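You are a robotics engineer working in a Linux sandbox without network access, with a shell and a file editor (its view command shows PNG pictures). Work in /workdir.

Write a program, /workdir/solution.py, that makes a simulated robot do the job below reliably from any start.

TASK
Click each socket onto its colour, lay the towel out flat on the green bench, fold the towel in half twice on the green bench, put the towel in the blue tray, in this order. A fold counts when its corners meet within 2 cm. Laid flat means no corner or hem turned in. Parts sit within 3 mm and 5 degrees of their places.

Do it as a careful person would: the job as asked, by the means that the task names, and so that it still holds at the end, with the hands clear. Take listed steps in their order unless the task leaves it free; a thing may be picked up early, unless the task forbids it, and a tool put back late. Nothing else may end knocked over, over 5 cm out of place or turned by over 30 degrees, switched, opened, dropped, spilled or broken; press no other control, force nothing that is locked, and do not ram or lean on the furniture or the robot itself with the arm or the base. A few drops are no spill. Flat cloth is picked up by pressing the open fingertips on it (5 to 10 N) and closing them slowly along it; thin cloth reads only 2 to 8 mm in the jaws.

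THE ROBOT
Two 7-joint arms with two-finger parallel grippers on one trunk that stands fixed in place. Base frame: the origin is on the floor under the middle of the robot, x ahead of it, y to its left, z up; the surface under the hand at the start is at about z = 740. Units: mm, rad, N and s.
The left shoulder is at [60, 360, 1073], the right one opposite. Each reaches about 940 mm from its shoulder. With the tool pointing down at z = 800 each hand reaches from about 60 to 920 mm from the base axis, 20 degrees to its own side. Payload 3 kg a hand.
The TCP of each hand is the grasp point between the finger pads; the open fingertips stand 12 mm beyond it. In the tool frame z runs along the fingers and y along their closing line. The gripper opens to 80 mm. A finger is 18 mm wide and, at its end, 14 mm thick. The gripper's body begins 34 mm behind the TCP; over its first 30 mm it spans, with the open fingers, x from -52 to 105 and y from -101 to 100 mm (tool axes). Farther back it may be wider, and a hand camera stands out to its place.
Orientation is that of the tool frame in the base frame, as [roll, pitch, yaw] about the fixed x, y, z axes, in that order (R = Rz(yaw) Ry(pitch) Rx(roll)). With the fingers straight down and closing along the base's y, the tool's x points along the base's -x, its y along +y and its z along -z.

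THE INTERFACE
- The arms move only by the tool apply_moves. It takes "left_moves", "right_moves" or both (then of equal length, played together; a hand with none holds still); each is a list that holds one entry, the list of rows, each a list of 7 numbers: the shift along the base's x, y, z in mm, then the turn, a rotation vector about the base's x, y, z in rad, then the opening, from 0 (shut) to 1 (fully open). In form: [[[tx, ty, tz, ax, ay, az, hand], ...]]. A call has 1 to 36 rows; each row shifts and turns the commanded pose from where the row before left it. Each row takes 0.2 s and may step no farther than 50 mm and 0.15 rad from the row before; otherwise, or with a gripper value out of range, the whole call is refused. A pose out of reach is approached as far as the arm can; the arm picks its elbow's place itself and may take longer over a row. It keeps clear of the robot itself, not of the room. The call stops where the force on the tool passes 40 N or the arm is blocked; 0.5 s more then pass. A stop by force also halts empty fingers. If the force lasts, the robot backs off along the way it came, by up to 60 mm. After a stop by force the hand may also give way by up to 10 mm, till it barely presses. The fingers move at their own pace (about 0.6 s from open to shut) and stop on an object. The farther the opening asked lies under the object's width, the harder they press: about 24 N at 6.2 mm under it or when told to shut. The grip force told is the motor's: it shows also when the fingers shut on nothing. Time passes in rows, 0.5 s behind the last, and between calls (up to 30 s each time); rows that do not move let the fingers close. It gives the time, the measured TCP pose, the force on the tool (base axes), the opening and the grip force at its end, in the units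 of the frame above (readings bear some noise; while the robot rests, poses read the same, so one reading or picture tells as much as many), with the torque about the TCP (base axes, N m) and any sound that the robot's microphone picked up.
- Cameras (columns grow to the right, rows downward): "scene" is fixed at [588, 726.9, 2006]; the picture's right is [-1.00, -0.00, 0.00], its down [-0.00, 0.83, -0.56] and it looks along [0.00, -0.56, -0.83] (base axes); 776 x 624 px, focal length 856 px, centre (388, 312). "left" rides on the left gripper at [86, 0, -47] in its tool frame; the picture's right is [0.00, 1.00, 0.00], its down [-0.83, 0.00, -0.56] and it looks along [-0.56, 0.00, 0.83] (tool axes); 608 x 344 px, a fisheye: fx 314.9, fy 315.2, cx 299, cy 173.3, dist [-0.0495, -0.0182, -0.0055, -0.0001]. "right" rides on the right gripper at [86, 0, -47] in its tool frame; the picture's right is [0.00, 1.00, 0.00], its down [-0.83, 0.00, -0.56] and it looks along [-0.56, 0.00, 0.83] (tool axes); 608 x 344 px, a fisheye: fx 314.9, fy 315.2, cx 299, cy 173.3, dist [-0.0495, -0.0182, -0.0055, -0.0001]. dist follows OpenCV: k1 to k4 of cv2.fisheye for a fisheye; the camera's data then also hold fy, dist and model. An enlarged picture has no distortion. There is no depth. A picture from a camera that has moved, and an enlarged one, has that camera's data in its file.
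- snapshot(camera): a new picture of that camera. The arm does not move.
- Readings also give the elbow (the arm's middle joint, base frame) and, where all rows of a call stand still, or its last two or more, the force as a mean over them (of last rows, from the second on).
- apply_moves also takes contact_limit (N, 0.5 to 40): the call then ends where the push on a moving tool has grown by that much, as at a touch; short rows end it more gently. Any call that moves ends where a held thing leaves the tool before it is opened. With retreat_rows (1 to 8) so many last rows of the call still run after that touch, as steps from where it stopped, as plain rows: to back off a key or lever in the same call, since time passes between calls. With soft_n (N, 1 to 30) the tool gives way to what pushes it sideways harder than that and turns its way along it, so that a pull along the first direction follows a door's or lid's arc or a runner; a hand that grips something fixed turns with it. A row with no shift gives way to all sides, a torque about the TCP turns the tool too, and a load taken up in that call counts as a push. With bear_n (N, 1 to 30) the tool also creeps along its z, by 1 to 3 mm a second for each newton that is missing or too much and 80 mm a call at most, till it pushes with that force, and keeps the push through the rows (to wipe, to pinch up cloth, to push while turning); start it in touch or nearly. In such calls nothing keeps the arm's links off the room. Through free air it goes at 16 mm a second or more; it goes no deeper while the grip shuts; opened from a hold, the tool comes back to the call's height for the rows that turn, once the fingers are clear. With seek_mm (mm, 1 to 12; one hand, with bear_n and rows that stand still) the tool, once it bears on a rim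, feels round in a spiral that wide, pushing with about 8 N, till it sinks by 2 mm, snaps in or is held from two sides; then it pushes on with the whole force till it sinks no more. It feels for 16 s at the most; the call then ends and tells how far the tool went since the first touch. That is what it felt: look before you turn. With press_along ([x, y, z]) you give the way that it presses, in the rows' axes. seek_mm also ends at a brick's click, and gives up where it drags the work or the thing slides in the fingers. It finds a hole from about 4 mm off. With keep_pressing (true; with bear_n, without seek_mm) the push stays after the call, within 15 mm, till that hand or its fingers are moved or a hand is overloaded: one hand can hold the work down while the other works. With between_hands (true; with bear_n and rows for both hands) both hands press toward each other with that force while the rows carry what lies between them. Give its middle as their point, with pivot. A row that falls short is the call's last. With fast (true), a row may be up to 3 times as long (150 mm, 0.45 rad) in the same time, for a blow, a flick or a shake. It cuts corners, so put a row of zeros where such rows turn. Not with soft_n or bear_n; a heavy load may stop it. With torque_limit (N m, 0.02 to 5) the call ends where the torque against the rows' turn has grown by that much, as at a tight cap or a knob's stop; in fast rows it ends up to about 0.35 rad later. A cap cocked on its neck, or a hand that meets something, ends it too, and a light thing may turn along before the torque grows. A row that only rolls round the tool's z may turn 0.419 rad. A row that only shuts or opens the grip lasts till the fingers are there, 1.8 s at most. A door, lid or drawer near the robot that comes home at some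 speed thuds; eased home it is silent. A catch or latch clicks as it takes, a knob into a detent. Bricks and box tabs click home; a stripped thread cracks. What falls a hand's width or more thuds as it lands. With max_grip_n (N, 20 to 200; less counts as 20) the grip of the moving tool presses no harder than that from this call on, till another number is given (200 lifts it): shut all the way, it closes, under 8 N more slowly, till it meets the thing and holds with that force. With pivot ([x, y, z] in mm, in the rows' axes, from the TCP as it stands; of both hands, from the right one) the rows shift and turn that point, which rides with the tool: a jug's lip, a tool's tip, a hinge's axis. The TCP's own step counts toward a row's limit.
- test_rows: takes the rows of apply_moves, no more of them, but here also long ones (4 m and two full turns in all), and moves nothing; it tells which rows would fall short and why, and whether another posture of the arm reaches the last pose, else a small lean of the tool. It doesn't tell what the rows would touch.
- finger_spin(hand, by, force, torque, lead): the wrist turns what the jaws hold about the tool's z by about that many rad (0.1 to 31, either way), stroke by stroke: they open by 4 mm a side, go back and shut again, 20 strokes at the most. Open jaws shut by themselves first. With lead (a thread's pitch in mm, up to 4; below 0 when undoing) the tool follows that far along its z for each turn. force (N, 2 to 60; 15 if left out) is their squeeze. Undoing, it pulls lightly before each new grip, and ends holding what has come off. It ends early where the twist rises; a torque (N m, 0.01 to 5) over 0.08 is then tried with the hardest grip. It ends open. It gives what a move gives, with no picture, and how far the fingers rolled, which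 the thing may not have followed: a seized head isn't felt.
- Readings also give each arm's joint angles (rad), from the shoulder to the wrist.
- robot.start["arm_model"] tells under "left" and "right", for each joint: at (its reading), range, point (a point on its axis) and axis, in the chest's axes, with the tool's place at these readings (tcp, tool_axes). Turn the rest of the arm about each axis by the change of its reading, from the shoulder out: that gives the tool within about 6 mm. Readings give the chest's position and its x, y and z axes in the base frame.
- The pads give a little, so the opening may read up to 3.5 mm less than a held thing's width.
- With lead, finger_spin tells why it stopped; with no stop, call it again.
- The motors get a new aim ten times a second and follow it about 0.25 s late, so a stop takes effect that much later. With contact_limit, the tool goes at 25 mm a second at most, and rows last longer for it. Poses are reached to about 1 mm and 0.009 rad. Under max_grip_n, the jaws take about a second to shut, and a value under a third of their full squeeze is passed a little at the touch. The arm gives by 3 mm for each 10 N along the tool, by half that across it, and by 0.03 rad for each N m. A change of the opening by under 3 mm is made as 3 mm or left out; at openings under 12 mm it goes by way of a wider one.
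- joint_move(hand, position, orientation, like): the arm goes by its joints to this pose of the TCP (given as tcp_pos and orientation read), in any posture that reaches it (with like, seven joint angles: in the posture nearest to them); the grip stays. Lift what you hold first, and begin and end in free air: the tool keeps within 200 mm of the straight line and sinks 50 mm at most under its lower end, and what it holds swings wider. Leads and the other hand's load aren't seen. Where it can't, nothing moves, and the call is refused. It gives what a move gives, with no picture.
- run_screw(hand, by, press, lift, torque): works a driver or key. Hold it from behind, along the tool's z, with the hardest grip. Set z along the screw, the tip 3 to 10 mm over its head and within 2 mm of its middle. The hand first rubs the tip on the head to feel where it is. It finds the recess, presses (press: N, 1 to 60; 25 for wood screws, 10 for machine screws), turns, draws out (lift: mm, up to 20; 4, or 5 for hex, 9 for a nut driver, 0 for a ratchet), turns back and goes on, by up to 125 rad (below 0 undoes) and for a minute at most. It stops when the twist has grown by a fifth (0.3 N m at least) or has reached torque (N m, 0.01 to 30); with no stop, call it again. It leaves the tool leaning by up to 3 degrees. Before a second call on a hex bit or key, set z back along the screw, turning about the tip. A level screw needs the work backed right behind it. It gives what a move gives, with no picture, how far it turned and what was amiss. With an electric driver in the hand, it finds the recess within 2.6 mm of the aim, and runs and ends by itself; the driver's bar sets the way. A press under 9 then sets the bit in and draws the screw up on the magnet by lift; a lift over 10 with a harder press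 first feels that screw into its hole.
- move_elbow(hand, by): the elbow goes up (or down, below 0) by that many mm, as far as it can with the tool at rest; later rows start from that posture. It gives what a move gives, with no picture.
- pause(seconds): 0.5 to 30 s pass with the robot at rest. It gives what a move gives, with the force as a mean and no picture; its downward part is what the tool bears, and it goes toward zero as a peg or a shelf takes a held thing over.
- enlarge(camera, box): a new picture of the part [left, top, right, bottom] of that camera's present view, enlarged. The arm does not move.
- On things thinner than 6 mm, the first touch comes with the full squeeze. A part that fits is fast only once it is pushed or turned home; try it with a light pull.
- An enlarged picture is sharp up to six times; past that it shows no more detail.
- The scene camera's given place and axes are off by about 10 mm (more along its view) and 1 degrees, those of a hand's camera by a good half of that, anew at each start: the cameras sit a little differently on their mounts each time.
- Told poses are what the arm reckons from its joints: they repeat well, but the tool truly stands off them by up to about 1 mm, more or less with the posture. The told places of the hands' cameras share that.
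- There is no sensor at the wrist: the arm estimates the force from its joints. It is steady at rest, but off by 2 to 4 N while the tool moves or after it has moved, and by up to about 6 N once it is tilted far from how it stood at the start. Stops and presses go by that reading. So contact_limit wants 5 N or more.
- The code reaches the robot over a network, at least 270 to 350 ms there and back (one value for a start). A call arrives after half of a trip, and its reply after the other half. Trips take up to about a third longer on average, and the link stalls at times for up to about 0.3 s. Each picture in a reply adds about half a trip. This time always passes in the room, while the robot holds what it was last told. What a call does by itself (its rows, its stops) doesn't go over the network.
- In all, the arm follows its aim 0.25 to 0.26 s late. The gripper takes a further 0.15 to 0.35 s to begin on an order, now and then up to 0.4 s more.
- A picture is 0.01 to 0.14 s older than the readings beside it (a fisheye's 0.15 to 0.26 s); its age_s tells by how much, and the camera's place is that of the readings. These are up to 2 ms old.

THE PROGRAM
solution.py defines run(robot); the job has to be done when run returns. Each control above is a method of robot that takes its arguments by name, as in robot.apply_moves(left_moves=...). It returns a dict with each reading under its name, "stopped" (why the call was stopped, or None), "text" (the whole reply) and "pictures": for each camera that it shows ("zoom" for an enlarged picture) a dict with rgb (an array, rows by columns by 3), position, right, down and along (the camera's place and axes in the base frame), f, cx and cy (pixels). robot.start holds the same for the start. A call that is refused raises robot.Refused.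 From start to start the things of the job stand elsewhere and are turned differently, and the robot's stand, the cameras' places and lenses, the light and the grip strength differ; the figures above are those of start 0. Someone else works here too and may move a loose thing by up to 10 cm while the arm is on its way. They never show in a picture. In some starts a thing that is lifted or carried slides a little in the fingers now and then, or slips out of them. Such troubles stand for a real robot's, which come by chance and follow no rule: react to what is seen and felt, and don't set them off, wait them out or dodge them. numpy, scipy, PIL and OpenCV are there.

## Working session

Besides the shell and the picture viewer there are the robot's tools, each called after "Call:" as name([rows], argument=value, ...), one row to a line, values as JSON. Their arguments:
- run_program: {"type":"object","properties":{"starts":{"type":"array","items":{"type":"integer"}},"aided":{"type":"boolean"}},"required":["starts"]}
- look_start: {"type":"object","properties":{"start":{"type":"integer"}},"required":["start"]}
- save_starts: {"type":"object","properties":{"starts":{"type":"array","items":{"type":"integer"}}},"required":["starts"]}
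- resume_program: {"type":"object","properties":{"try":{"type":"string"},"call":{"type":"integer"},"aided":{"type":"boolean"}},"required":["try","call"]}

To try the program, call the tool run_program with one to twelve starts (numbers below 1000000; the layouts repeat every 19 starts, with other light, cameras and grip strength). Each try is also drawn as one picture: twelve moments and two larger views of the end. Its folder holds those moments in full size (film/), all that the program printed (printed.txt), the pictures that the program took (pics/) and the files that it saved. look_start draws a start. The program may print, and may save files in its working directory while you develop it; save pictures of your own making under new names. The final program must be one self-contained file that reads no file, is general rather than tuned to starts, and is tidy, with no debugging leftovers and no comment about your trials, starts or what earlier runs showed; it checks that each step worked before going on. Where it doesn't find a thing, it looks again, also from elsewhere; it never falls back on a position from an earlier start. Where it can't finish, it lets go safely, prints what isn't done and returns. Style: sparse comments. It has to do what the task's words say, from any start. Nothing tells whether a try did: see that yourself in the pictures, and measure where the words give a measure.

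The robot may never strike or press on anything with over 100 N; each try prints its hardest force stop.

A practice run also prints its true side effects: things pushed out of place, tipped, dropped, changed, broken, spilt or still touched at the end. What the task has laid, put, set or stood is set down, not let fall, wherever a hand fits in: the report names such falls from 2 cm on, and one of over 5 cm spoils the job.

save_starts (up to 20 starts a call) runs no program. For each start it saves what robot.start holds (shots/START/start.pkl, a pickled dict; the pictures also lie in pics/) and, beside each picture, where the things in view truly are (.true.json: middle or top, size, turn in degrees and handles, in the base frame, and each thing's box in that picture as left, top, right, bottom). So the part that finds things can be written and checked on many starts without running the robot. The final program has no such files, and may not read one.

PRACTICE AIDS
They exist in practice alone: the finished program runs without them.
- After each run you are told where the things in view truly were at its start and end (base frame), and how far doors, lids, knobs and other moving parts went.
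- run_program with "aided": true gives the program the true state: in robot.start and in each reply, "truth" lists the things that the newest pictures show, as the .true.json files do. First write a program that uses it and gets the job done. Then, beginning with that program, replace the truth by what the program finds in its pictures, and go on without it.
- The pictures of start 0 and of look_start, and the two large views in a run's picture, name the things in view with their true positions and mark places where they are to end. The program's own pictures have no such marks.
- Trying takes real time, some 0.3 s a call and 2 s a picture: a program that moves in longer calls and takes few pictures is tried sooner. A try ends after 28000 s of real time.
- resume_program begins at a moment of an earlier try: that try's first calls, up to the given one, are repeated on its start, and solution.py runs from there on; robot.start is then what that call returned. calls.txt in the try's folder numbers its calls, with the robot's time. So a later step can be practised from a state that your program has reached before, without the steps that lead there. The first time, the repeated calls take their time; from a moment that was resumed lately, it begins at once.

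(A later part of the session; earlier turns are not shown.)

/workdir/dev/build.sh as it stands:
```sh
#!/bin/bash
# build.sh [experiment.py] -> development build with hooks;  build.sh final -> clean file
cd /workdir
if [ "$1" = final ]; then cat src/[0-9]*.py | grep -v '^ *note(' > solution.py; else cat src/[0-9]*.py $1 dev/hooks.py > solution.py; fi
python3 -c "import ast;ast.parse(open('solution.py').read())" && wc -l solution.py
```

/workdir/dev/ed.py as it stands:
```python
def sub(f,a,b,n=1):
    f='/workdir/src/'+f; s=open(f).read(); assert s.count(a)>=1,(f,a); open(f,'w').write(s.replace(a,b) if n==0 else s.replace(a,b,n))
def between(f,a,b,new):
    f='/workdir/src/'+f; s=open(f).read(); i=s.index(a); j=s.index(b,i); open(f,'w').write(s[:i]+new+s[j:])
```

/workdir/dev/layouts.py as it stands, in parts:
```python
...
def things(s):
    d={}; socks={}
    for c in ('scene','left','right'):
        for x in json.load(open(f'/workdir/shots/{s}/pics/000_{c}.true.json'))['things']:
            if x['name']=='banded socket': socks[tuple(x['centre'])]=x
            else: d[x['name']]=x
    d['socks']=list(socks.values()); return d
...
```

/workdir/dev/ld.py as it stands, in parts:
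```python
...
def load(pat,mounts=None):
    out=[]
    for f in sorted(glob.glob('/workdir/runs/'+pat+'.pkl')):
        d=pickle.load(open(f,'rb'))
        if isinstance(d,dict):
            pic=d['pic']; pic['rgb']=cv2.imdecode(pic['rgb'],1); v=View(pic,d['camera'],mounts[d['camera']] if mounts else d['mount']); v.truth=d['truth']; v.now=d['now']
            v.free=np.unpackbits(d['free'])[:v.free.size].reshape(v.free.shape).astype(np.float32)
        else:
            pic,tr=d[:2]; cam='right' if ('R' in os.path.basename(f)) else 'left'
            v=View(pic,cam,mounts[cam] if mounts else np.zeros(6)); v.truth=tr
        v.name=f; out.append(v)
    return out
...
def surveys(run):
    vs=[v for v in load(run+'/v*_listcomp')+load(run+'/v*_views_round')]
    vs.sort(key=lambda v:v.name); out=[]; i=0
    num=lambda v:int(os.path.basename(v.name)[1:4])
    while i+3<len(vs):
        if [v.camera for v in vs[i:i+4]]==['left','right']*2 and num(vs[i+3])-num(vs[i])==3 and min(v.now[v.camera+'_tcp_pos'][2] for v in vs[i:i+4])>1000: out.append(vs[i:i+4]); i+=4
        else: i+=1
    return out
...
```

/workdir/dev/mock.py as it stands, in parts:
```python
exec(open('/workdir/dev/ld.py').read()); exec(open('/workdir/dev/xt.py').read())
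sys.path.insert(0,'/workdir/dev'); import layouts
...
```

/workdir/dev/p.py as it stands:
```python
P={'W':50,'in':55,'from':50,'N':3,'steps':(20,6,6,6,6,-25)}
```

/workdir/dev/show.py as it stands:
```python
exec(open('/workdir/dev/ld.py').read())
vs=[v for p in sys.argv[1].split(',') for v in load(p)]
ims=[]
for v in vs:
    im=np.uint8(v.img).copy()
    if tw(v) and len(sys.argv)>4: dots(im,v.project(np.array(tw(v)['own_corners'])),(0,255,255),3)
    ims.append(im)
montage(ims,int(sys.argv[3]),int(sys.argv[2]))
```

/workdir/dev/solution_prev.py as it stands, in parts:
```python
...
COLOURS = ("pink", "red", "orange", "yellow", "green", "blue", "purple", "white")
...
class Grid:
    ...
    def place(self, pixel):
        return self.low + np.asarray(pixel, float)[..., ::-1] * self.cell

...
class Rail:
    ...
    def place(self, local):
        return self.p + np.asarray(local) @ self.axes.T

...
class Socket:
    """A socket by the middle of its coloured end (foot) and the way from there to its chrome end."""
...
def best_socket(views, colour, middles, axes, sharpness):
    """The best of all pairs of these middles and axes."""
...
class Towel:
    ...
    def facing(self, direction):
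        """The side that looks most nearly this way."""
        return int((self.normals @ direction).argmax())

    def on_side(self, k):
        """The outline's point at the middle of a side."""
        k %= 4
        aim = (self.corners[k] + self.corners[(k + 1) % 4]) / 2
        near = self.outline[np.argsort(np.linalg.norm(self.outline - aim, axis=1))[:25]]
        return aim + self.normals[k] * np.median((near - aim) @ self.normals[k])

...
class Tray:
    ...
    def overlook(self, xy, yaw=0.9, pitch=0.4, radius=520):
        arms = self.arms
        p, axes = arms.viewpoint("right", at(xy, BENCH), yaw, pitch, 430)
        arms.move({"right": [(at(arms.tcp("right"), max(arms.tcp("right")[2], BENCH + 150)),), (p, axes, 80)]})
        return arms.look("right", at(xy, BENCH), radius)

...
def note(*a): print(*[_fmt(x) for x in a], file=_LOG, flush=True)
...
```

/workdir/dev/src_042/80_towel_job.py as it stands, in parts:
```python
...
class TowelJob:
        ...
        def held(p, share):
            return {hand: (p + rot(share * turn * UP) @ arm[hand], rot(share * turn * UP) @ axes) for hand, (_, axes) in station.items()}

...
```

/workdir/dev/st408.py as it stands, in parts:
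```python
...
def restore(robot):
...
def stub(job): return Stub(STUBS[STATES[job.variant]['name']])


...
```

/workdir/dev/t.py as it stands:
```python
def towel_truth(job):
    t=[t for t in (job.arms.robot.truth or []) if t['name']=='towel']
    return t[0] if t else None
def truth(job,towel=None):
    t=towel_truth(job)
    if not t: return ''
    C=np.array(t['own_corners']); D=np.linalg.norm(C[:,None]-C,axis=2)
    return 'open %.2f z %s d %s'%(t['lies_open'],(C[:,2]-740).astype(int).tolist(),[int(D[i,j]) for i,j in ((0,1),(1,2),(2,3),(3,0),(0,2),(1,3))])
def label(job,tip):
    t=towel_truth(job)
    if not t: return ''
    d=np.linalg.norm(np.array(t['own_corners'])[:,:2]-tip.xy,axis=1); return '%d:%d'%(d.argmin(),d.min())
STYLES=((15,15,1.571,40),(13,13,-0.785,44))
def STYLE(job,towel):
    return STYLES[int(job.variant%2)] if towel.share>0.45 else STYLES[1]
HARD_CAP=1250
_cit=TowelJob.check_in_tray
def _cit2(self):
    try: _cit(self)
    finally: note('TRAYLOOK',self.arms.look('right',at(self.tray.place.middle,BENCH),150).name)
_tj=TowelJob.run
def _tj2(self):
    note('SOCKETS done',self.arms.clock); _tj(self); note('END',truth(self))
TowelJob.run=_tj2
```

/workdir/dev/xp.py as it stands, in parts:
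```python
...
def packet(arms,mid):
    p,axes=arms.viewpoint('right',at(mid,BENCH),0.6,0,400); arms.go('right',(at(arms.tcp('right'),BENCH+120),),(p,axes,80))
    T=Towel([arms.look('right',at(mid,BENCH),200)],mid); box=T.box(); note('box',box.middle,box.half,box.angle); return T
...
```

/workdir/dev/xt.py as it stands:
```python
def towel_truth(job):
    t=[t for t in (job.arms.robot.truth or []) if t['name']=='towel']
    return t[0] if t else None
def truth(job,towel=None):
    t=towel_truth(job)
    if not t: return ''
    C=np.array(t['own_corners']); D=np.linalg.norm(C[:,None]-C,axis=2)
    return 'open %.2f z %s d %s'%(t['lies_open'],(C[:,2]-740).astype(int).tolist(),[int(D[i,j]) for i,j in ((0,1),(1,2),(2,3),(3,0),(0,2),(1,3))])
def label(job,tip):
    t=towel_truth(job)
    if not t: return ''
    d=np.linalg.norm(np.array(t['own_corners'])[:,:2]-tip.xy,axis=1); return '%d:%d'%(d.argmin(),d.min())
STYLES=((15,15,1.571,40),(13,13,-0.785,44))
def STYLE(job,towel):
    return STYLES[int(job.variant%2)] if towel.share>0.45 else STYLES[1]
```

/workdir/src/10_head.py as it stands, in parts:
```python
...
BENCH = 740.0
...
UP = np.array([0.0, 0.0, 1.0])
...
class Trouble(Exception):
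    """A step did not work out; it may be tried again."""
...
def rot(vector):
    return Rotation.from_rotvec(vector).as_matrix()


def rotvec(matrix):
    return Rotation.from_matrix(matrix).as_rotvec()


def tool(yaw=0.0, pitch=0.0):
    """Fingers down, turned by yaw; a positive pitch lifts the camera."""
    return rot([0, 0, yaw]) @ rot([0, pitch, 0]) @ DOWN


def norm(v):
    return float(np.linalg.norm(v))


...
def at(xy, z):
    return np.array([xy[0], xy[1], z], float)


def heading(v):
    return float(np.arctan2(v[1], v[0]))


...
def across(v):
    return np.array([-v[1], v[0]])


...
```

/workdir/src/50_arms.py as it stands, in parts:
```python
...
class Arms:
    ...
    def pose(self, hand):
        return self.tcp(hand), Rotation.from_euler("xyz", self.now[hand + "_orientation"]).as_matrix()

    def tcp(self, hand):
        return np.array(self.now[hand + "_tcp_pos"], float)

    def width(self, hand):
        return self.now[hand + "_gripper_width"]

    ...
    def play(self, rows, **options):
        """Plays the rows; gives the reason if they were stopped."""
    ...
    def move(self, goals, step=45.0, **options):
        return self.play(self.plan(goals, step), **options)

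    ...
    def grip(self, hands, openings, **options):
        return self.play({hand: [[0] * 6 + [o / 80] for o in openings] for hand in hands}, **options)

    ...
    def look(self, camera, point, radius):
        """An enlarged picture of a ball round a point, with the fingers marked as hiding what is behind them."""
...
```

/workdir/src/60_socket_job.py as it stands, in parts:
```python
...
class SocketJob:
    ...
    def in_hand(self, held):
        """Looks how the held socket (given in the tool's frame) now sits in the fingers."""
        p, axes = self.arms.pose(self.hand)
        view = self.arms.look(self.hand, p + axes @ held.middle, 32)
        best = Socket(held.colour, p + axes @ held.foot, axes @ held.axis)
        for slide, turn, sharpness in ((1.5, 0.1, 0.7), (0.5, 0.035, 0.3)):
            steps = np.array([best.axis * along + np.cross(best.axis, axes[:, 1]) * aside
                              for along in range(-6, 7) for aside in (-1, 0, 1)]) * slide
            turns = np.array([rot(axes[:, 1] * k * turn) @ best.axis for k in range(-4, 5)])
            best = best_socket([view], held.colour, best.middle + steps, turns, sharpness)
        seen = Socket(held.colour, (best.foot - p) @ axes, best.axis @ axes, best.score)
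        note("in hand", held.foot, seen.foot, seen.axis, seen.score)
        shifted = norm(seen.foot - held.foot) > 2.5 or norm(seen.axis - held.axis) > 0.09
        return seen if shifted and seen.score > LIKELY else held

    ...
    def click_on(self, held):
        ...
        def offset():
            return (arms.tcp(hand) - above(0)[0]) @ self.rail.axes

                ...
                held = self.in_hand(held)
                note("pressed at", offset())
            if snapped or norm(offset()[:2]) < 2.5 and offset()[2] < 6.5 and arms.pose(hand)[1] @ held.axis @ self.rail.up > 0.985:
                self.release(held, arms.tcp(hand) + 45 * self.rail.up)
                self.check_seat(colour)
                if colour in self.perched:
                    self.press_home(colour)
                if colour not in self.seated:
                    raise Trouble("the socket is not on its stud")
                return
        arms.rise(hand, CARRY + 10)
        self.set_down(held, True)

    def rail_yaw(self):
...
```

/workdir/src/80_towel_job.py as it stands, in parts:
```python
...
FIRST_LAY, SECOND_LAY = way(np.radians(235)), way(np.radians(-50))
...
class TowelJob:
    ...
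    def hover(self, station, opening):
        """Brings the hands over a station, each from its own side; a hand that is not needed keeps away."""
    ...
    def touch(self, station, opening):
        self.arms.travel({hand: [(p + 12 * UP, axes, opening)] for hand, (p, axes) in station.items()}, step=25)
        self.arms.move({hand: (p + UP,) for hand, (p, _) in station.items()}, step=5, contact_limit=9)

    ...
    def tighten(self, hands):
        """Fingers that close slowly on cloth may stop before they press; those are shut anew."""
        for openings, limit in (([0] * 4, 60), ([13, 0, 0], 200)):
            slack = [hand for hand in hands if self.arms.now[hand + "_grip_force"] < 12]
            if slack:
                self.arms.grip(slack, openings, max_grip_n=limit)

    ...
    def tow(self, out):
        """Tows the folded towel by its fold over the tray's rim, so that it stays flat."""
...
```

```bash
cd /workdir; grep -B1 "^in hand" runs/078_start439/log.txt | grep -v "^--" | paste - - | awk '{print $2,$7,$8,$9}' | sed -n 1,24p | tr '\n' ';'; echo; cat src/40_sockets.py | sed -n 1,134p
```

```text
v031_in_hand [-1.3,0.0,23.3] [-0.03,-0.0,-1.0] 0.38;v035_in_hand [-1.3,0.0,23.6] [-0.04,0.0,-1.0] 0.31;v039_in_hand [-0.7,-0.0,24.0] [-0.03,0.0,-1.0] 0.25;v043_in_hand [3.8,0.0,25.2] [-0.33,0.0,-0.95] 0.28;v047_in_hand [2.6,-0.0,23.2] [-0.1,0.0,-1.0] 0.25;v050_in_hand [7.5,-0.0,11.3] [-0.54,0.0,-0.84] 0.18;v051_in_hand [9.3,0.0,14.7] [-0.57,0.0,-0.82] 0.26;v055_in_hand [5.4,0.0,26.3] [-0.36,-0.0,-0.93] 0.27;v059_in_hand [-0.2,0.0,23.2] [-0.04,0.0,-1.0] 0.23;v063_in_hand [0.6,0.0,23.8] [-0.03,0.0,-1.0] 0.29;v067_in_hand [2.8,-0.0,25.8] [-0.32,0.0,-0.95] 0.27;v071_in_hand [3.2,-0.0,25.9] [-0.32,0.0,-0.95] 0.32;v078_in_hand [-0.6,-0.0,23.5] [-0.03,0.0,-1.0] 0.21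;v082_in_hand [3.0,0.0,26.3] [-0.32,0.0,-0.95] 0.25;v086_in_hand [5.6,0.0,23.5] [-0.33,0.0,-0.95] 0.26;v090_in_hand [3.1,-0.0,25.4] [-0.33,0.0,-0.94] 0.27;v094_in_hand [6.2,-0.0,24.4] [-0.4,-0.0,-0.92] 0.27;v098_in_hand [3.2,-0.0,25.5] [-0.32,0.0,-0.95] 0.28;v102_in_hand [4.1,0.0,25.1] [-0.32,-0.0,-0.95] 0.25;v106_in_hand [4.2,0.0,25.6] [-0.32,0.0,-0.95] 0.28;v110_in_hand [4.5,0.0,25.2] [-0.35,0.0,-0.94] 0.26;v114_in_hand [4.1,-0.0,26.1] [-0.33,0.0,-0.94] 0.28;v118_in_hand [4.9,0.0,23.9] [-0.33,0.0,-0.94] 0.27;v122_in_hand [2.9,0.0,26.1] [-0.3,0.0,-0.96] 0.28;
# ---------------------------------------------------------------- the sockets

LENGTH, BAND = 32.0, 20.0
LIKELY, CERTAIN = 0.22, 0.45
RADII = np.array([[7.9, 6.5, 4.4], [7.9, 7.4, 5.1], [8.7, 8.7, 6.2], [9.2, 9.1, 6.8],
                  [10.3, 10.3, 7.4], [11.4, 11.5, 8.7], [12.7, 12.8, 9.7], [14.8, 14.4, 11.2]])


class Socket:
    """A socket by the middle of its coloured end (foot) and the way from there to its chrome end."""

    def __init__(self, colour, foot, axis, score=0.0):
        self.colour, self.foot, self.axis, self.score = colour, foot, axis, score
        self.radius = RADII[colour, 0]
        self.middle = foot + axis * LENGTH / 2
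        self.stands = axis[2] > 0.7

    def span(self, closing=(0, 1, 0)):
        """Its width between fingers that close along this line."""
        return LENGTH if abs(self.axis @ closing) > 0.7 else 2 * self.radius

    def hull(self, margin=0.0):
        frame = frame_along(self.axis)
        rim = [frame[:, :2] @ way(a) * (self.radius + margin) for a in np.arange(12) * np.pi / 6]
        return np.array([self.foot + r + self.axis * h for r in rim for h in (-margin, LENGTH + margin)])


def socket_model(colour, from_top):
    """Edge points, their tangents and points of the colour; x is toward the viewer, z along the socket."""
    band, top, bore = RADII[colour]
    front, whole = np.linspace(-1.3, 1.3, 9), np.arange(16) * np.pi / 8
    arcs = [(band, 0, front), (top, BAND, front), (top, LENGTH, whole), (bore, LENGTH, whole)]
    if not from_top:
        arcs = [(top, LENGTH - 0.5, front), (band, BAND, front), (band, 0, whole), (4.2, 0, whole)]
    arcs.append((band, 9.5, front[2:7]))
    points = [[*r * way(a), h] for r, h, angles in arcs for a in angles]
    tangents = [[*across(way(a)), 0] for _, _, angles in arcs for a in angles]
    for h in np.linspace(2, LENGTH - 2, 8):
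        points += [[0.7, side * (band if h < BAND else top), h] for side in (-1, 1)]
        tangents += [[0, 0, 1]] * 2
    paint = [[*band * way(a), h] for a in (-0.9, -0.3, 0.3, 0.9) for h in (3, 7, 11, 15)]
    chrome = [[*top * way(a), h] for a in (-0.7, 0, 0.7) for h in (25, 29)]
    return np.array(points), np.array(tangents, float), np.array(paint + chrome)


def socket_scores(views, colour, feet, axes, sharpness):
    """How well sockets at these poses match the pictures' edges and colours, from 0 to about 1."""
    models = [np.array(part) for part in zip(socket_model(colour, False), socket_model(colour, True))]
    edges = edge_weight = tint = tint_weight = 0
    for view in views:
        if not view.sees(feet[::7] + axes[::7] * LENGTH / 2).any():
            continue
        to_camera = view.p - feet - axes * LENGTH / 2
        height = (to_camera * axes).sum(1)
        toward = unit(to_camera - height[:, None] * axes)
        frames = np.stack([toward, np.cross(axes, toward), axes], 1)
        points, tangents, faces = (m[(height > 0).astype(int)] @ frames for m in models)
        scale = view.scale(feet[0])
        uv = view.project(points + feet[:, None])
        du, dv = np.moveaxis(view.project(points + feet[:, None] + 0.1 * tangents) - uv, -1, 0) / (0.1 * scale)
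        length = np.hypot(du, dv) + 1e-6
        field = view.sample(uv, view.edge_field(sharpness * scale))
        edges += ((field[..., 0] * (dv * dv - du * du) - field[..., 1] * 2 * du * dv) / length).sum(1)
        edge_weight += (view.sample(uv, view.free) * length).sum(1)
        uv = view.project(faces + feet[:, None])
        side_on = (unit(to_camera) * toward).sum(1, keepdims=True)
        weight = view.sample(uv, view.free) * ramp(side_on, 0.1, 0.4)
        rgb = view.sample(uv)
        like, contrast = likeness(rgb, colour) * weight, 0.5
        if COLOURS[colour] == "white":
            shade = rgb.sum(2) / (np.median(rgb[:, :16].sum(2), axis=1, keepdims=True) + 1)
            like, contrast = like * ramp(np.abs(shade - 1), 0.4, 0.2), 0.5 * (axes[:, 2] < 0.5)
        tint += like[:, :16].mean(1) - contrast * like[:, 16:].mean(1)
        tint_weight += weight[:, :16].mean(1)
    if np.isscalar(edges):
        return np.zeros(len(feet))
    return edges / (edge_weight + 10) * (0.3 + 0.7 * ramp((tint + 0.05) / (tint_weight + 0.1), 0, 0.8))


def best_socket(views, colour, middles, axes, sharpness):
    """The best of all pairs of these middles and axes."""
    middles, axes = np.repeat(middles, len(axes), 0), np.tile(axes, (len(middles), 1))
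    feet = middles - axes * LENGTH / 2
    scores = socket_scores(views, colour, feet, axes, sharpness)
    k = scores.argmax()
    return Socket(colour, feet[k], axes[k], scores[k])


def refine_socket(views, socket, reach=3.0):
    for span, step, turn in ((reach, 1.0, 0.1), (1.0, 0.25, 0.03)):
        axes = [socket.axis] if socket.stands else [rot(UP * a * turn) @ socket.axis for a in range(-3, 4)]
        socket = best_socket(views, socket.colour, socket.middle + lattice(span, step), np.array(axes), 0.2 + 0.4 * step)
    return socket


def socket_near(views, colour, xy, grounds, may_lean=False):
    """The best socket round a place, on one of these levels: standing, lying or upside down."""
    level = np.array([at(way(a), 0) for a in np.arange(24) * np.pi / 12])
    kinds = [(LENGTH / 2, UP[None], 2.0, CERTAIN), (RADII[colour, 0], level, 3.0, LIKELY + 0.08), (LENGTH / 2, -UP[None], 2.0, LIKELY)]
    if may_lean:
        kinds += [(LENGTH / 2 + 3, unit(level[::2] * slant + UP), 2.5, CERTAIN) for slant in (0.25, 0.45, 0.7)]
    found = []
    for height, axes, step, enough in kinds:
        for ground in grounds:
            rough = best_socket(views, colour, at(xy, ground + height) + lattice(15, step), axes, 0.5 * step)
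            found.append(refine_socket(views, rough) if rough.score > 0.08 else rough)
        if max(s.score for s in found) > enough:
            break
    return max(found, key=lambda s: s.score)


def socket_hints(views, grid, colour):
    """Maps that peak where a socket of this colour may be."""
    tint = rings = seen = 0
    radius = RADII[colour, 1:, None] / grid.cell
    angles = np.arange(24) * np.pi / 12
    for view in views:
        rgb, free = view.flatten(grid, BOARD + 6)
        like = likeness(rgb, colour) * free
        if COLOURS[colour] == "white":
            like *= rgb.min(2) / 255
        elif COLOURS[colour] != "green":
            large = cv2.morphologyEx(np.uint8(blur(like, 2) > 0.3), cv2.MORPH_OPEN, disc((RADII[colour, 0] + 8) / grid.cell))
            like *= 1 - cv2.dilate(large, disc(25 / grid.cell))
        tint += cv2.morphologyEx(blur(like, 5 / grid.cell), cv2.MORPH_TOPHAT, np.ones((int(50 / grid.cell),) * 2))
        seen += free
        if COLOURS[colour] == "white":
            rgb, free = view.flatten(grid, BOARD + LENGTH)
            field = blur(edge_ways(rgb), 0.8) * free[..., None]
            for r in radius:
                for a in angles:
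                    rings += cv2.warpAffine(field @ way(2 * a), np.c_[np.eye(2), r * way(a)], grid.shape[::-1])
    seen = blur(seen, 3) + 0.5
    return [tint / seen] + ([] if np.isscalar(rings) else [rings / seen])
```

```bash
cd /workdir; for d in runs/078_*; do echo -n "${d:9} "; grep "^in hand" $d/log.txt | awk '{gsub(/[\[\]]/,"",$5); split($5,a,","); printf "%s/%s ", a[1], $6}' | cut -c1-250; echo; done
```

```text
start437 0.0/0.37 -0.0/0.24 -0.03/0.43 -0.0/0.21 -0.0/0.39 0.0/0.29 -0.0/0.26 0.03/0.25 

start438 -0.03/0.33 -0.0/0.45 -0.04/0.42 -0.0/0.45 0.0/0.43 -0.0/0.30 0.0/0.36 -0.01/0.40 

start439 -0.03/0.38 -0.04/0.31 -0.03/0.25 -0.33/0.28 -0.1/0.25 -0.54/0.18 -0.57/0.26 -0.36/0.27 -0.04/0.23 -0.03/0.29 -0.32/0.27 -0.32/0.32 -0.03/0.21 -0.32/0.25 -0.33/0.26 -0.33/0.27 -0.4/0.27 -0.32/0.28 -0.32/0.25 -0.32/0.28 -0.35/0.26 -0.33/0.28 -0.33/0.27

start440 -0.0/0.29 -0.0/0.31 0.0/0.31 -0.0/0.22 -0.0/0.33 -0.0/0.31 -0.0/0.33 0.0/0.26 

start441 0.0/0.40 0.0/0.50 0.0/0.35 -0.0/0.29 -0.0/0.52 0.0/0.45 -0.0/0.40 -0.0/0.50 

start443 -0.36/0.21 0.0/0.28 -0.0/0.30 0.03/0.26 -0.0/0.29 -0.0/0.30 0.04/0.27 -0.0/0.26 

start444 -0.0/0.36 0.0/0.37 -0.0/0.39 0.0/0.37 -0.0/0.45 0.0/0.43 0.0/0.45 0.0/0.38 

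start445 -0.0/0.34 0.0/0.36 0.04/0.28 -0.01/0.38 0.01/0.46 -0.0/0.44 -0.04/0.46 0.0/0.44 

start448 0.0/0.42 0.0/0.39 0.0/0.42 0.0/0.38 0.0/0.43 -0.07/0.33 -0.0/0.41 0.0/0.45 

start449 0.0/0.21 -0.04/0.21 0.01/0.31 0.0/0.24 0.0/0.25 -0.03/0.21 0.04/0.21 0.04/0.12 -0.2/0.12 0.04/0.13 0.04/0.12 -0.03/0.15 -0.17/0.11 -0.03/0.15 0.04/0.13 0.0/0.14 0.0/0.13 -0.06/0.15 -0.09/0.09 

start451 -0.01/0.27 0.01/0.30 0.0/0.25 -0.0/0.16 0.04/0.28 0.0/0.25 -0.04/0.25 -0.01/0.27 

start454 0.0/0.35 -0.01/0.48 0.0/0.44 0.0/0.52 0.0/0.47 0.0/0.47 -0.04/0.41 0.0/0.42 
```

```bash
cd /workdir; python3 dev/show.py '078_start439/v063*,078_start439/v067*,078_start439/v071*,078_start439/v047*,078_start439/v043*,078_start439/v055*,078_start439/v031*,078_start449/v07[0-9]_in_hand*' 330 4; grep -B1 "^in hand" runs/078_start449/log.txt | grep -v "^--" | paste - - | awk '{print $2,$9}' | tr '\n' ';'; grep -E "^(##|TROUBLE|touch|pressed)" runs/078_start449/log.txt | cut -c1-100 | sed -n 1,50p | tail -32
```

```text
v024_in_hand 0.21;v028_in_hand 0.21;v032_in_hand 0.31;v036_in_hand 0.24;v040_in_hand 0.25;v044_in_hand 0.21;v048_in_hand 0.21;v063_in_hand 0.12;v066_in_hand 0.12;v067_in_hand 0.13;v070_in_hand 0.12;v071_in_hand 0.15;v074_in_hand 0.11;v075_in_hand 0.15;v078_in_hand 0.13;v079_in_hand 0.14;v082_in_hand 0.13;v086_in_hand 0.15;v089_in_hand 0.09;## pink [461.6,338.6,774.0] [0.0,-0.0,0.0,-0.29] left True
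touch at [-0.1,1.1,8.9]
pressed to [0.17,-0.5,3.64] {} False
pressed to [-0.2,-1.4,-9.7] {'seek_mm': 4.0} True
## white [473.2,456.3,757.0] [-0.6,-0.06,0.0,-1.47] left True
## white [564.1,382.8,774.0] [0.0,-0.0,0.0,-0.29] left True
TROUBLE a hand did not get through: stopped in row 6 (left hand): the held thing left the tool; the 
## white [768.4,261.0,774.0] [0.0,-0.0,0.0,-0.29] left True
touch at [0.5,-0.8,12.1]
pressed to [1.0,-0.9,12.1] {} False
pressed to [1.2,0.1,11.7] {'seek_mm': 4.0} False
pressed to [1.1,0.4,11.7] {} False
pressed at [0.4,0.5,11.7]
touch at [-0.2,0.1,12.0]
pressed to [0.4,1.3,12.2] {'seek_mm': 4.0} False
pressed to [0.9,0.8,12.2] {} False
pressed at [0.4,0.9,12.2]
touch at [0.8,-0.1,12.0]
pressed to [1.6,1.0,11.9] {'seek_mm': 4.0} False
pressed to [1.6,0.9,11.9] {} False
pressed at [1.1,0.8,11.9]
touch at [0.8,-0.7,12.1]
pressed to [1.4,0.8,12.0] {'seek_mm': 4.0} False
pressed to [1.5,0.7,12.0] {} False
pressed at [1.4,0.3,12.0]
touch at [-0.0,0.1,12.1]
pressed to [1.1,1.0,11.9] {'seek_mm': 4.0} False
pressed to [1.2,0.8,11.8] {} False
pressed at [0.6,0.6,11.8]
## white [563.7,383.2,774.0] [0.0,-0.0,0.0,-0.29] left True
touch at [0.23,0.16,0.25]
pressed to [0.63,0.26,-0.05] {} False
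```

View /workdir/dev/v.png

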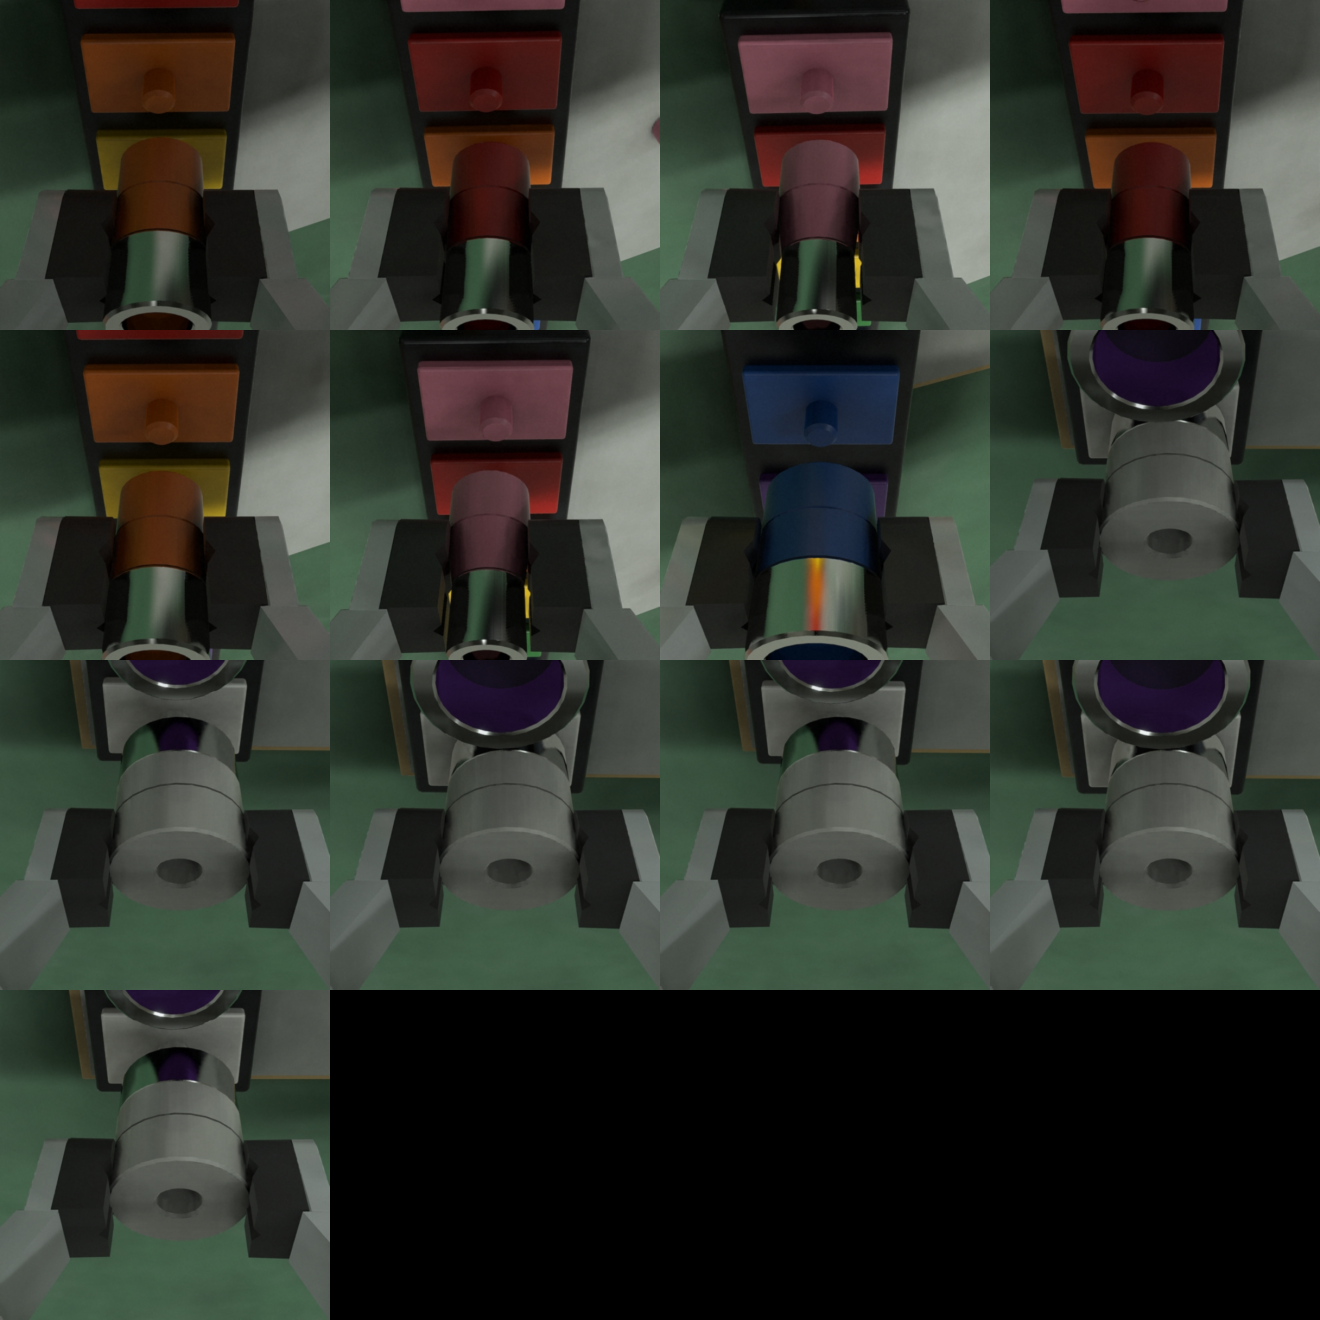

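```bash
cd /workdir; cat > dev/ih.py <<'EOF'
exec(open('/workdir/dev/ld.py').read())
import re
rows=[]
for d in sorted(glob.glob('/workdir/runs/'+sys.argv[1])):
    if not os.path.exists(d+'/log.txt'): continue
    L=open(d+'/log.txt').read().split('\n'); col=None
    for i,l in enumerate(L):
        if l.startswith('## ') and l.split()[1] in COLOURS: col=COLOURS.index(l.split()[1])
        if l.startswith('in hand'):
            w=l.split(); foot=np.array(eval(w[2])); name=L[i-1].split()[1]; hand=L[i-1].split()[2]
            v=load(os.path.basename(d)+'/'+name)[0]
            p=np.array(v.now[hand+'_tcp_pos']); axes=Rotation.from_euler('xyz',v.now[hand+'_orientation']).as_matrix()
            ax=axes@[0,0,-1.]; mid=p+axes@foot+ax*16
            steps=np.array([ax*a*0.5+np.cross(ax,axes[:,1])*b*0.75 for a in range(-8,9) for b in (-2,-1,0,1,2)])
            up=best_socket([v],col,mid+steps,ax[None],0.3); dn=best_socket([v],col,mid+steps,-ax[None],0.3)
            tr=''
            if v.truth:
                S=[t for t in v.truth if t['name']=='banded socket']
                if S:
                    t=min(S,key=lambda t:norm(np.array(t['centre'])-mid)); tr=((np.array(t['centre'])-mid)@axes).round(1), t.get('tilt'), t.get('up')
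            seen=np.array(eval(w[4]))
            if abs(seen[0])>0.08 or dn.score>0.6*up.score or up.score<0.2: print(d[-8:],name[:4],COLOURS[col],'seen',w[3],w[4],w[5],'prior %.2f upside %.2f'%(up.score,dn.score),tr)
EOF
python3 dev/ih.py '078_*' | cut -c1-170; python3 - <<'EOF'
import pickle,glob
d=pickle.load(open(glob.glob('/workdir/runs/078_start439/v067*.pkl')[0],'rb')); print([t for t in d['truth'] if 'banded' in t['name']][0])
EOF
```

```text
start439 v043 orange seen [3.8,0.0,25.2] [-0.33,0.0,-0.95] 0.28 prior 0.28 upside 0.05 (array([-0.7,  0.1, -0.1]), 16, None)
start439 v047 red seen [2.6,-0.0,23.2] [-0.1,0.0,-1.0] 0.25 prior 0.26 upside 0.05 (array([-1.7,  0.7,  0.6]), 16, None)
start439 v050 red seen [7.5,-0.0,11.3] [-0.54,0.0,-0.84] 0.18 prior 0.05 upside 0.03 (array([-6.4,  0.7, -5.7]), 43, None)
start439 v051 red seen [9.3,0.0,14.7] [-0.57,0.0,-0.82] 0.26 prior 0.03 upside 0.04 (array([-6.5, -0.1, -5.4]), 43, None)
start439 v055 pink seen [5.4,0.0,26.3] [-0.36,-0.0,-0.93] 0.27 prior 0.18 upside 0.04 (array([-1.1,  0.5,  1.6]), 16, None)
start439 v067 red seen [2.8,-0.0,25.8] [-0.32,0.0,-0.95] 0.27 prior 0.20 upside 0.03 (array([-1.5,  0.2, -0.1]), 16, None)
start439 v071 pink seen [3.2,-0.0,25.9] [-0.32,0.0,-0.95] 0.32 prior 0.24 upside 0.04 (array([-0.3,  0.5,  0.3]), 16, None)
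start439 v082 red seen [3.0,0.0,26.3] [-0.32,0.0,-0.95] 0.25 prior 0.19 upside 0.03 (array([-1.4,  1.4,  0.5]), 16, None)
start439 v086 pink seen [5.6,0.0,23.5] [-0.33,0.0,-0.95] 0.26 prior 0.25 upside 0.05 (array([-1. ,  0.5,  0. ]), 16, None)
start439 v090 red seen [3.1,-0.0,25.4] [-0.33,0.0,-0.94] 0.27 prior 0.18 upside 0.03 (array([-1.4,  1.1, -0.2]), 15, None)
start439 v094 pink seen [6.2,-0.0,24.4] [-0.4,-0.0,-0.92] 0.27 prior 0.22 upside 0.04 (array([-0.9, -0. ,  0.3]), 15, None)
start439 v098 red seen [3.2,-0.0,25.5] [-0.32,0.0,-0.95] 0.28 prior 0.19 upside 0.03 (array([-1.4,  0.6,  0.5]), 16, None)
start439 v102 pink seen [4.1,0.0,25.1] [-0.32,-0.0,-0.95] 0.25 prior 0.16 upside 0.04 (array([-0.7,  1.5,  1. ]), 16, None)
start439 v106 red seen [4.2,0.0,25.6] [-0.32,0.0,-0.95] 0.28 prior 0.25 upside 0.04 (array([-0.7,  0.5,  0.8]), 15, None)
start439 v110 pink seen [4.5,0.0,25.2] [-0.35,0.0,-0.94] 0.26 prior 0.17 upside 0.04 (array([-1.9,  1.2,  1.1]), 16, None)
start439 v114 red seen [4.1,-0.0,26.1] [-0.33,0.0,-0.94] 0.28 prior 0.27 upside 0.04 (array([-1.1, -0.4,  0.3]), 15, None)
start439 v118 pink seen [4.9,0.0,23.9] [-0.33,0.0,-0.94] 0.27 prior 0.24 upside 0.04 (array([-2. ,  0.1,  0.4]), 16, None)
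start439 v122 red seen [2.9,0.0,26.1] [-0.3,0.0,-0.96] 0.28 prior 0.30 upside 0.05 (array([-0.7,  0.3,  0.4]), 16, None)
start439 v126 pink seen [5.3,0.0,23.9] [-0.36,-0.0,-0.93] 0.25 prior 0.19 upside 0.05 (array([-1.7,  1. , -0.1]), 15, None)
start439 v130 red seen [5.5,-0.0,24.5] [-0.3,0.0,-0.95] 0.26 prior 0.28 upside 0.04 (array([-1.9,  0.2, -0. ]), 16, None)
start439 v134 pink seen [4.5,-0.0,25.6] [-0.36,-0.0,-0.93] 0.28 prior 0.31 upside 0.04 (array([-0.7, -0.1, -0. ]), 16, None)
start439 v138 red seen [3.4,-0.0,25.5] [-0.33,0.0,-0.94] 0.28 prior 0.19 upside 0.03 (array([-1.5,  0.7,  0.6]), 16, None)
start439 v142 pink seen [5.8,0.0,24.1] [-0.35,0.0,-0.94] 0.26 prior 0.19 upside 0.04 (array([-1.6,  0.8,  0.8]), 15, None)
start439 v146 red seen [3.7,-0.0,26.3] [-0.33,-0.0,-0.94] 0.28 prior 0.20 upside 0.03 (array([-1.5,  1. ,  0.2]), 16, None)
start439 v150 pink seen [4.9,-0.0,24.3] [-0.33,0.0,-0.94] 0.27 prior 0.24 upside 0.04 (array([-1.1,  0.1, -0.7]), 15, None)
start439 v154 red seen [3.7,0.0,25.2] [-0.35,0.0,-0.94] 0.29 prior 0.30 upside 0.05 (array([-1.1, -0.2, -0.1]), 16, None)
start439 v158 pink seen [5.6,0.0,24.3] [-0.36,-0.0,-0.93] 0.26 prior 0.20 upside 0.04 (array([-1.3,  1.1, -0.3]), 16, None)
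start439 v162 red seen [3.1,0.0,25.5] [-0.32,-0.0,-0.95] 0.26 prior 0.30 upside 0.05 (array([-1.3,  0.1,  0.4]), 15, None)
start443 v024 pink seen [3.8,0.0,25.4] [-0.36,0.0,-0.93] 0.21 prior 0.21 upside 0.04 (array([-0. , -0.3,  0.3]), 20, None)
start449 v028 blue seen [-0.1,0.0,23.0] [-0.04,-0.0,-1.0] 0.21 prior 0.20 upside 0.03 (array([-0.2, -0.2,  0.3]), 0, None)
start449 v048 pink seen [2.1,0.0,20.4] [0.04,-0.0,-1.0] 0.21 prior 0.19 upside 0.04 (array([-0.3, -0.2, -0.4]), 0, None)
start449 v063 white seen [0.2,-0.0,20.2] [0.04,-0.0,-1.0] 0.12 prior 0.12 upside 0.04 (array([ 0. , -0.6, 12.2]), 180, None)
start449 v066 white seen [1.6,0.0,12.9] [-0.2,-0.0,-0.98] 0.12 prior 0.14 upside 0.05 (array([-0.7, -0.7, 11.7]), 180, None)
start449 v067 white seen [0.7,0.0,19.7] [0.04,-0.0,-1.0] 0.13 prior 0.13 upside 0.04 (array([-0.8, -1.4, 12.3]), 180, None)
start449 v070 white seen [1.2,0.0,19.2] [0.04,0.0,-1.0] 0.12 prior 0.12 upside 0.05 (array([-0.7, -1. , 12.2]), 180, None)
start449 v071 white seen [-0.7,0.0,21.7] [-0.03,0.0,-1.0] 0.15 prior 0.15 upside 0.05 (array([-0.2, -1. , 11.9]), 180, None)
start449 v074 white seen [1.5,0.0,12.4] [-0.17,0.0,-0.99] 0.11 prior 0.13 upside 0.05 (array([-0.7, -0.9, 11.9]), 180, None)
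start449 v075 white seen [-0.9,0.0,22.1] [-0.03,0.0,-1.0] 0.15 prior 0.15 upside 0.05 (array([-0.6, -1.5, 12.3]), 179, None)
start449 v078 white seen [0.7,-0.0,19.2] [0.04,0.0,-1.0] 0.13 prior 0.12 upside 0.05 (array([-0.7, -0.6, 12. ]), 180, None)
start449 v079 white seen [-0.2,0.0,20.2] [0.0,-0.0,-1.0] 0.14 prior 0.14 upside 0.05 (array([-1.1, -1.1, 11.7]), 180, None)
start449 v082 white seen [-0.8,-0.0,20.7] [0.0,0.0,-1.0] 0.13 prior 0.13 upside 0.05 (array([-1.4, -0.6, 11.8]), 180, None)
start449 v086 white seen [-0.5,0.0,12.1] [-0.06,0.0,-1.0] 0.15 prior 0.06 upside 0.14 (array([ 0.6, -0.5,  0.4]), 180, None)
start449 v089 white seen [0.3,0.0,11.5] [-0.09,0.0,-1.0] 0.09 prior 0.03 upside 0.09 (array([ 1.3, -1.1, -0.7]), 180, None)
start451 v036 green seen [-1.5,-0.0,22.1] [-0.0,0.0,-1.0] 0.16 prior 0.16 upside 0.04 (array([-0.6,  0.1,  0.2]), 0, None)
{'name': 'banded socket', 'centre': [531.0, 146.0, 768.0], 'size': [17.0, 17.0, 32.0], 'yaw': 161.0, 'tilt': 0, 'foot_top_z': [752.0, 784.0]}
```

```bash
cd /workdir; python3 - <<'EOF'
exec(open('/workdir/dev/ed.py').read())
f='60_socket_job.py'
between(f,"        best = Socket(held.colour, p + axes @ held.foot","        seen = Socket(held.colour, (best.foot",'''        fits = []
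        for turning in (range(1), range(-4, 5)):
            best = Socket(held.colour, p + axes @ held.foot, axes @ held.axis)
            for slide, turn, sharpness in ((1.5, 0.1, 0.7), (0.5, 0.035, 0.3)):
                steps = np.array([best.axis * along + np.cross(best.axis, axes[:, 1]) * aside
                                  for along in range(-6, 7) for aside in (-1, 0, 1)]) * slide
                turns = np.array([rot(axes[:, 1] * k * turn) @ best.axis for k in turning])
                best = best_socket([view], held.colour, best.middle + steps, turns, sharpness)
            fits.append(best)
        # A turn between the pads hardly shows from the camera, so it has to fit far better.
        best = fits[int(fits[1].score > 1.8 * fits[0].score)]
''')
sub(f,"""                    raise Trouble("the socket is not on its stud")
                return
""","""                    raise Trouble("the socket is not on its stud")
                return
            if attempt and offset()[2] > 10.5:
                break
""")
EOF
for d in runs/068_* runs/078_*; do grep -A9 "^## tow" $d/log.txt | grep -E "bear|contact" | sed -E 's/.*\(r \[([^,]*),([^,]*),([^]]*)\] \(([^)]*)\) ([0-9.]*) .*/\3 (\4) \5/' | paste - - | sed "s/^/${d:14} /"; done
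```

```text
409 756.3 (1 0 4) 79.90	757.9 (3 -2 10) 14.60
409 755.3 (0 -1 1) 79.90	755.4 (3 -3 9) 6.50
420 755.1 (0 0 2) 79.90	755.3 (-1 -1 8) 7.40
422 755.2 (0 0 0) 79.90	754.8 (3 -1 8) 19.30
422 754.6 (-2 1 0) 79.90	754.8 (2 -1 8) 17.50
423 755.4 (-1 1 1) 80.00	754.8 (1 -1 9) 19.00
423 755.5 (0 1 2) 80.00	755.9 (1 -2 10) 13.70
427 755.6 (-2 1 2) 79.80	755.9 (0 -2 8) 4.60
429 755.5 (0 0 1) 79.90	755.0 (1 -2 9) 6.80
431 755.1 (-1 -1 4) 80.00	755.2 (2 -4 9) 6.30
431 754.8 (-3 -2 4) 79.80	755.9 (1 -4 9) 7.10
436 755.6 (-1 0 -1) 77.00	755.4 (1 -4 9) 8.60
437 754.9 (0 1 1) 80.00	756.8 (2 0 10) 11.50
438 754.6 (3 0 4) 76.80	755.1 (2 -2 11) 6.60
440 755.0 (1 0 1) 77.00	755.6 (3 -2 9) 7.20
441 755.5 (-1 2 2) 79.80	754.9 (-1 -2 11) 6.50
443 755.3 (0 0 -1) 76.70	755.8 (1 -3 10) 8.60
444 754.7 (-1 -1 2) 77.10	755.6 (2 -3 9) 8.40
445 755.3 (1 -2 2) 79.40	757.7 (0 2 11) 12.90
445 754.9 (0 0 4) 79.40	755.9 (0 -1 9) 14.70
448 754.6 (-1 0 2) 79.70	755.1 (-1 -2 9) 6.70
451 755.7 (1 0 1) 76.60	755.3 (2 0 9) 8.60
454 756.1 (0 0 2) 76.50	756.0 (2 -2 10) 9.00
```

```bash
cd /workdir; cat > dev/x41.py <<'EOF'
HARD_CAP=2000
ORDER=[1,2,3,0]
def uv(job,tag,out,point,org=[None]):
    v=job.arms.look('scene',point,170)
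    C=np.array(towel_truth(job)['own_corners'])[ORDER]; D=np.linalg.norm(C[:,None]-C,axis=2); Q=C[:,:2]-C[1:3,:2].mean(0)
    org[0]=C[1,:2] if org[0] is None else org[0]
    note(tag,v.name,'slid %.0f'%((C[1,:2]-org[0])@-out),'u',(Q@-out).round().astype(int).tolist(),'v',(Q@across(out)).round().astype(int).tolist(),'z',(C[:,2]-740).astype(int).tolist(),'max %d'%D.max(),'w',job.arms.width('right'))
def run(robot):
    arms,job=restore(robot); packet=stub(job); k=packet.facing(SECOND_LAY); out=packet.normals[k]; place=job.tray.place
    mid=at(packet.middle,750); uv(job,'BENCH',out,mid); note('VARIANT',P); W=P['W']
    def tilt(g): return P.get('tilt') or min(P['t']/(g+14),P.get('max',0.3))
    def pose(g):
        R=rot(at(tilt(g)*across(out),0))
        return pin+R@at(g/2*out,12), R@tool(heading(out)+np.pi/2)
    pin=at(packet.on_side(k)-(W-P['beyond'])*out+P.get('aside',0)*across(out),BENCH+3.5)
    station={'right':pose(W)}
    job.hover(station,W); job.touch(station,W)
    def see(): arms.look('right',arms.tcp('right')-10*UP,60)
    arms.grip(['right'],[W]*3,bear_n=P['N']); see()
    for a,b in zip(P['stages'],P['stages'][1:]):
        gaps=np.r_[np.arange(a-4,b-1,-4)] if b else np.r_[np.arange(a-4,8,-4),[0]*4]
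        poses=[pose(max(g,8)) for g in np.r_[a,a,gaps]]; gaps=np.r_[gaps,gaps[-1]]
        arms.play({'right':[[*(q[0]-p[0]),*rotvec(q[1]@p[1].T),g/80] for p,q,g in zip(poses,poses[1:],gaps)]},bear_n=P['N'])
        uv(job,'GAP %d'%b,out,mid); see()
    job.tighten(station); p=arms.tcp('right')
    arms.move({'right':(p+10*UP,)},step=5); uv(job,'LIFT',out,mid); see()
    if P.get('tow'):
        job.tow(out); uv(job,'TRAY',np.array([0,-1.]),at(place.middle,750)); job.tray.overlook(place.middle,0.3,-0.2,150)
    else:
        arms.move({'right':(p+at(50*out,20),)},step=15); uv(job,'PULL',out,mid); see()
EOF
cat > dev/go.sh <<'EOF'
#!/bin/bash
cd /workdir; echo "P=$1" > dev/p.py; cat dev/xt.py dev/st408.py dev/p.py dev/${2:-x41}.py > dev/t.py; dev/build.sh dev/t.py
EOF
chmod +x dev/go.sh; dev/go.sh "{'W':78,'tilt':0.04,'beyond':5,'N':9,'stages':(78,62,46,30,0)}"; grep -n "def stub" -A6 dev/st408.py | cut -c1-200
```

```text
2187 solution.py
18:def stub(job): return Stub(STUBS[STATES[job.variant]['name']])
19-
20-
21-STUBS={k: {'outline': [[418.2, -78.8], [418.5, -79.8], [418.9, -80.7], [419.4, -81.6], [419.8, -82.5], [420.3, -83.4], [420.8, -84.2], [421.3, -85.1], [421.8, -85.9], [422.4, -86.8], [422.9, -87.6]
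```

Call:
resume_program(try="058_start408", call=154, aided=true)

```text
start 408: the program ran to its end; ended at 402 s after 27 calls; force stops 0; side effects: towel tray was pushed out of place; shop towel is still touched; picture: runs/079_start408/film.png
truly, at the start (base frame, mm): socket rail middle [515.0, 162.0, 763.0], turned -90.0 degrees; banded socket middle [601.0, 255.0, 768.0], turned -66.0 degrees; banded socket middle [554.0, 277.0, 768.0], turned -36.0 degrees; banded socket middle [400.0, 320.0, 756.0], turned -65.0 degrees; banded socket middle [564.0, 229.0, 768.0], turned 78.0 degrees; banded socket middle [351.0, 224.0, 768.0], turned -71.0 degrees; banded socket middle [345.0, 343.0, 752.0], turned 11.0 degrees; banded socket middle [349.0, 269.0, 768.0], turned -40.0 degrees; banded socket middle [439.0, 229.0, 768.0], turned 147.0 degrees; towel middle [526.0, -78.0, 761.0], its own corners [[551.0, -105.0, 741.0], [603.0, -1.0, 745.0], [491.0, -9.0, 741.0], [490.0, -201.0, 741.0]], 22% lying open; green bench top [720.0, -110.0, 740.0], turned -90.0 degrees; towel tray top [498.0, -428.0, 744.0], turned -95.0 degrees; socket board middle [515.0, 220.0, 746.0], turned -90.0 degrees; blue tray middle [498.0, -428.0, 755.0], turned -95.0 degrees
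truly, at the end (base frame, mm): socket rail middle [515.0, 162.0, 763.0], turned -90.0 degrees; banded socket middle [601.0, 255.0, 768.0], turned -66.0 degrees; banded socket middle [554.0, 277.0, 768.0], turned -36.0 degrees; banded socket middle [400.0, 320.0, 756.0], turned -65.0 degrees; banded socket middle [564.0, 229.0, 768.0], turned 78.0 degrees; banded socket middle [351.0, 224.0, 768.0], turned -71.0 degrees; banded socket middle [345.0, 343.0, 752.0], turned 11.0 degrees; banded socket middle [349.0, 269.0, 768.0], turned -40.0 degrees; banded socket middle [439.0, 229.0, 768.0], turned 147.0 degrees; towel middle [564.0, -137.0, 755.0], its own corners [[597.0, -24.0, 741.0], [597.0, -26.0, 745.0], [590.0, -24.0, 745.0], [590.0, -25.0, 742.0]], 20% lying open; green bench top [720.0, -110.0, 740.0], turned -90.0 degrees; towel tray top [560.0, -519.0, 744.0], turned -90.0 degrees; blue tray middle [560.0, -519.0, 755.0], turned -90.0 degrees; socket board middle [515.0, 220.0, 746.0], turned -90.0 degrees
```

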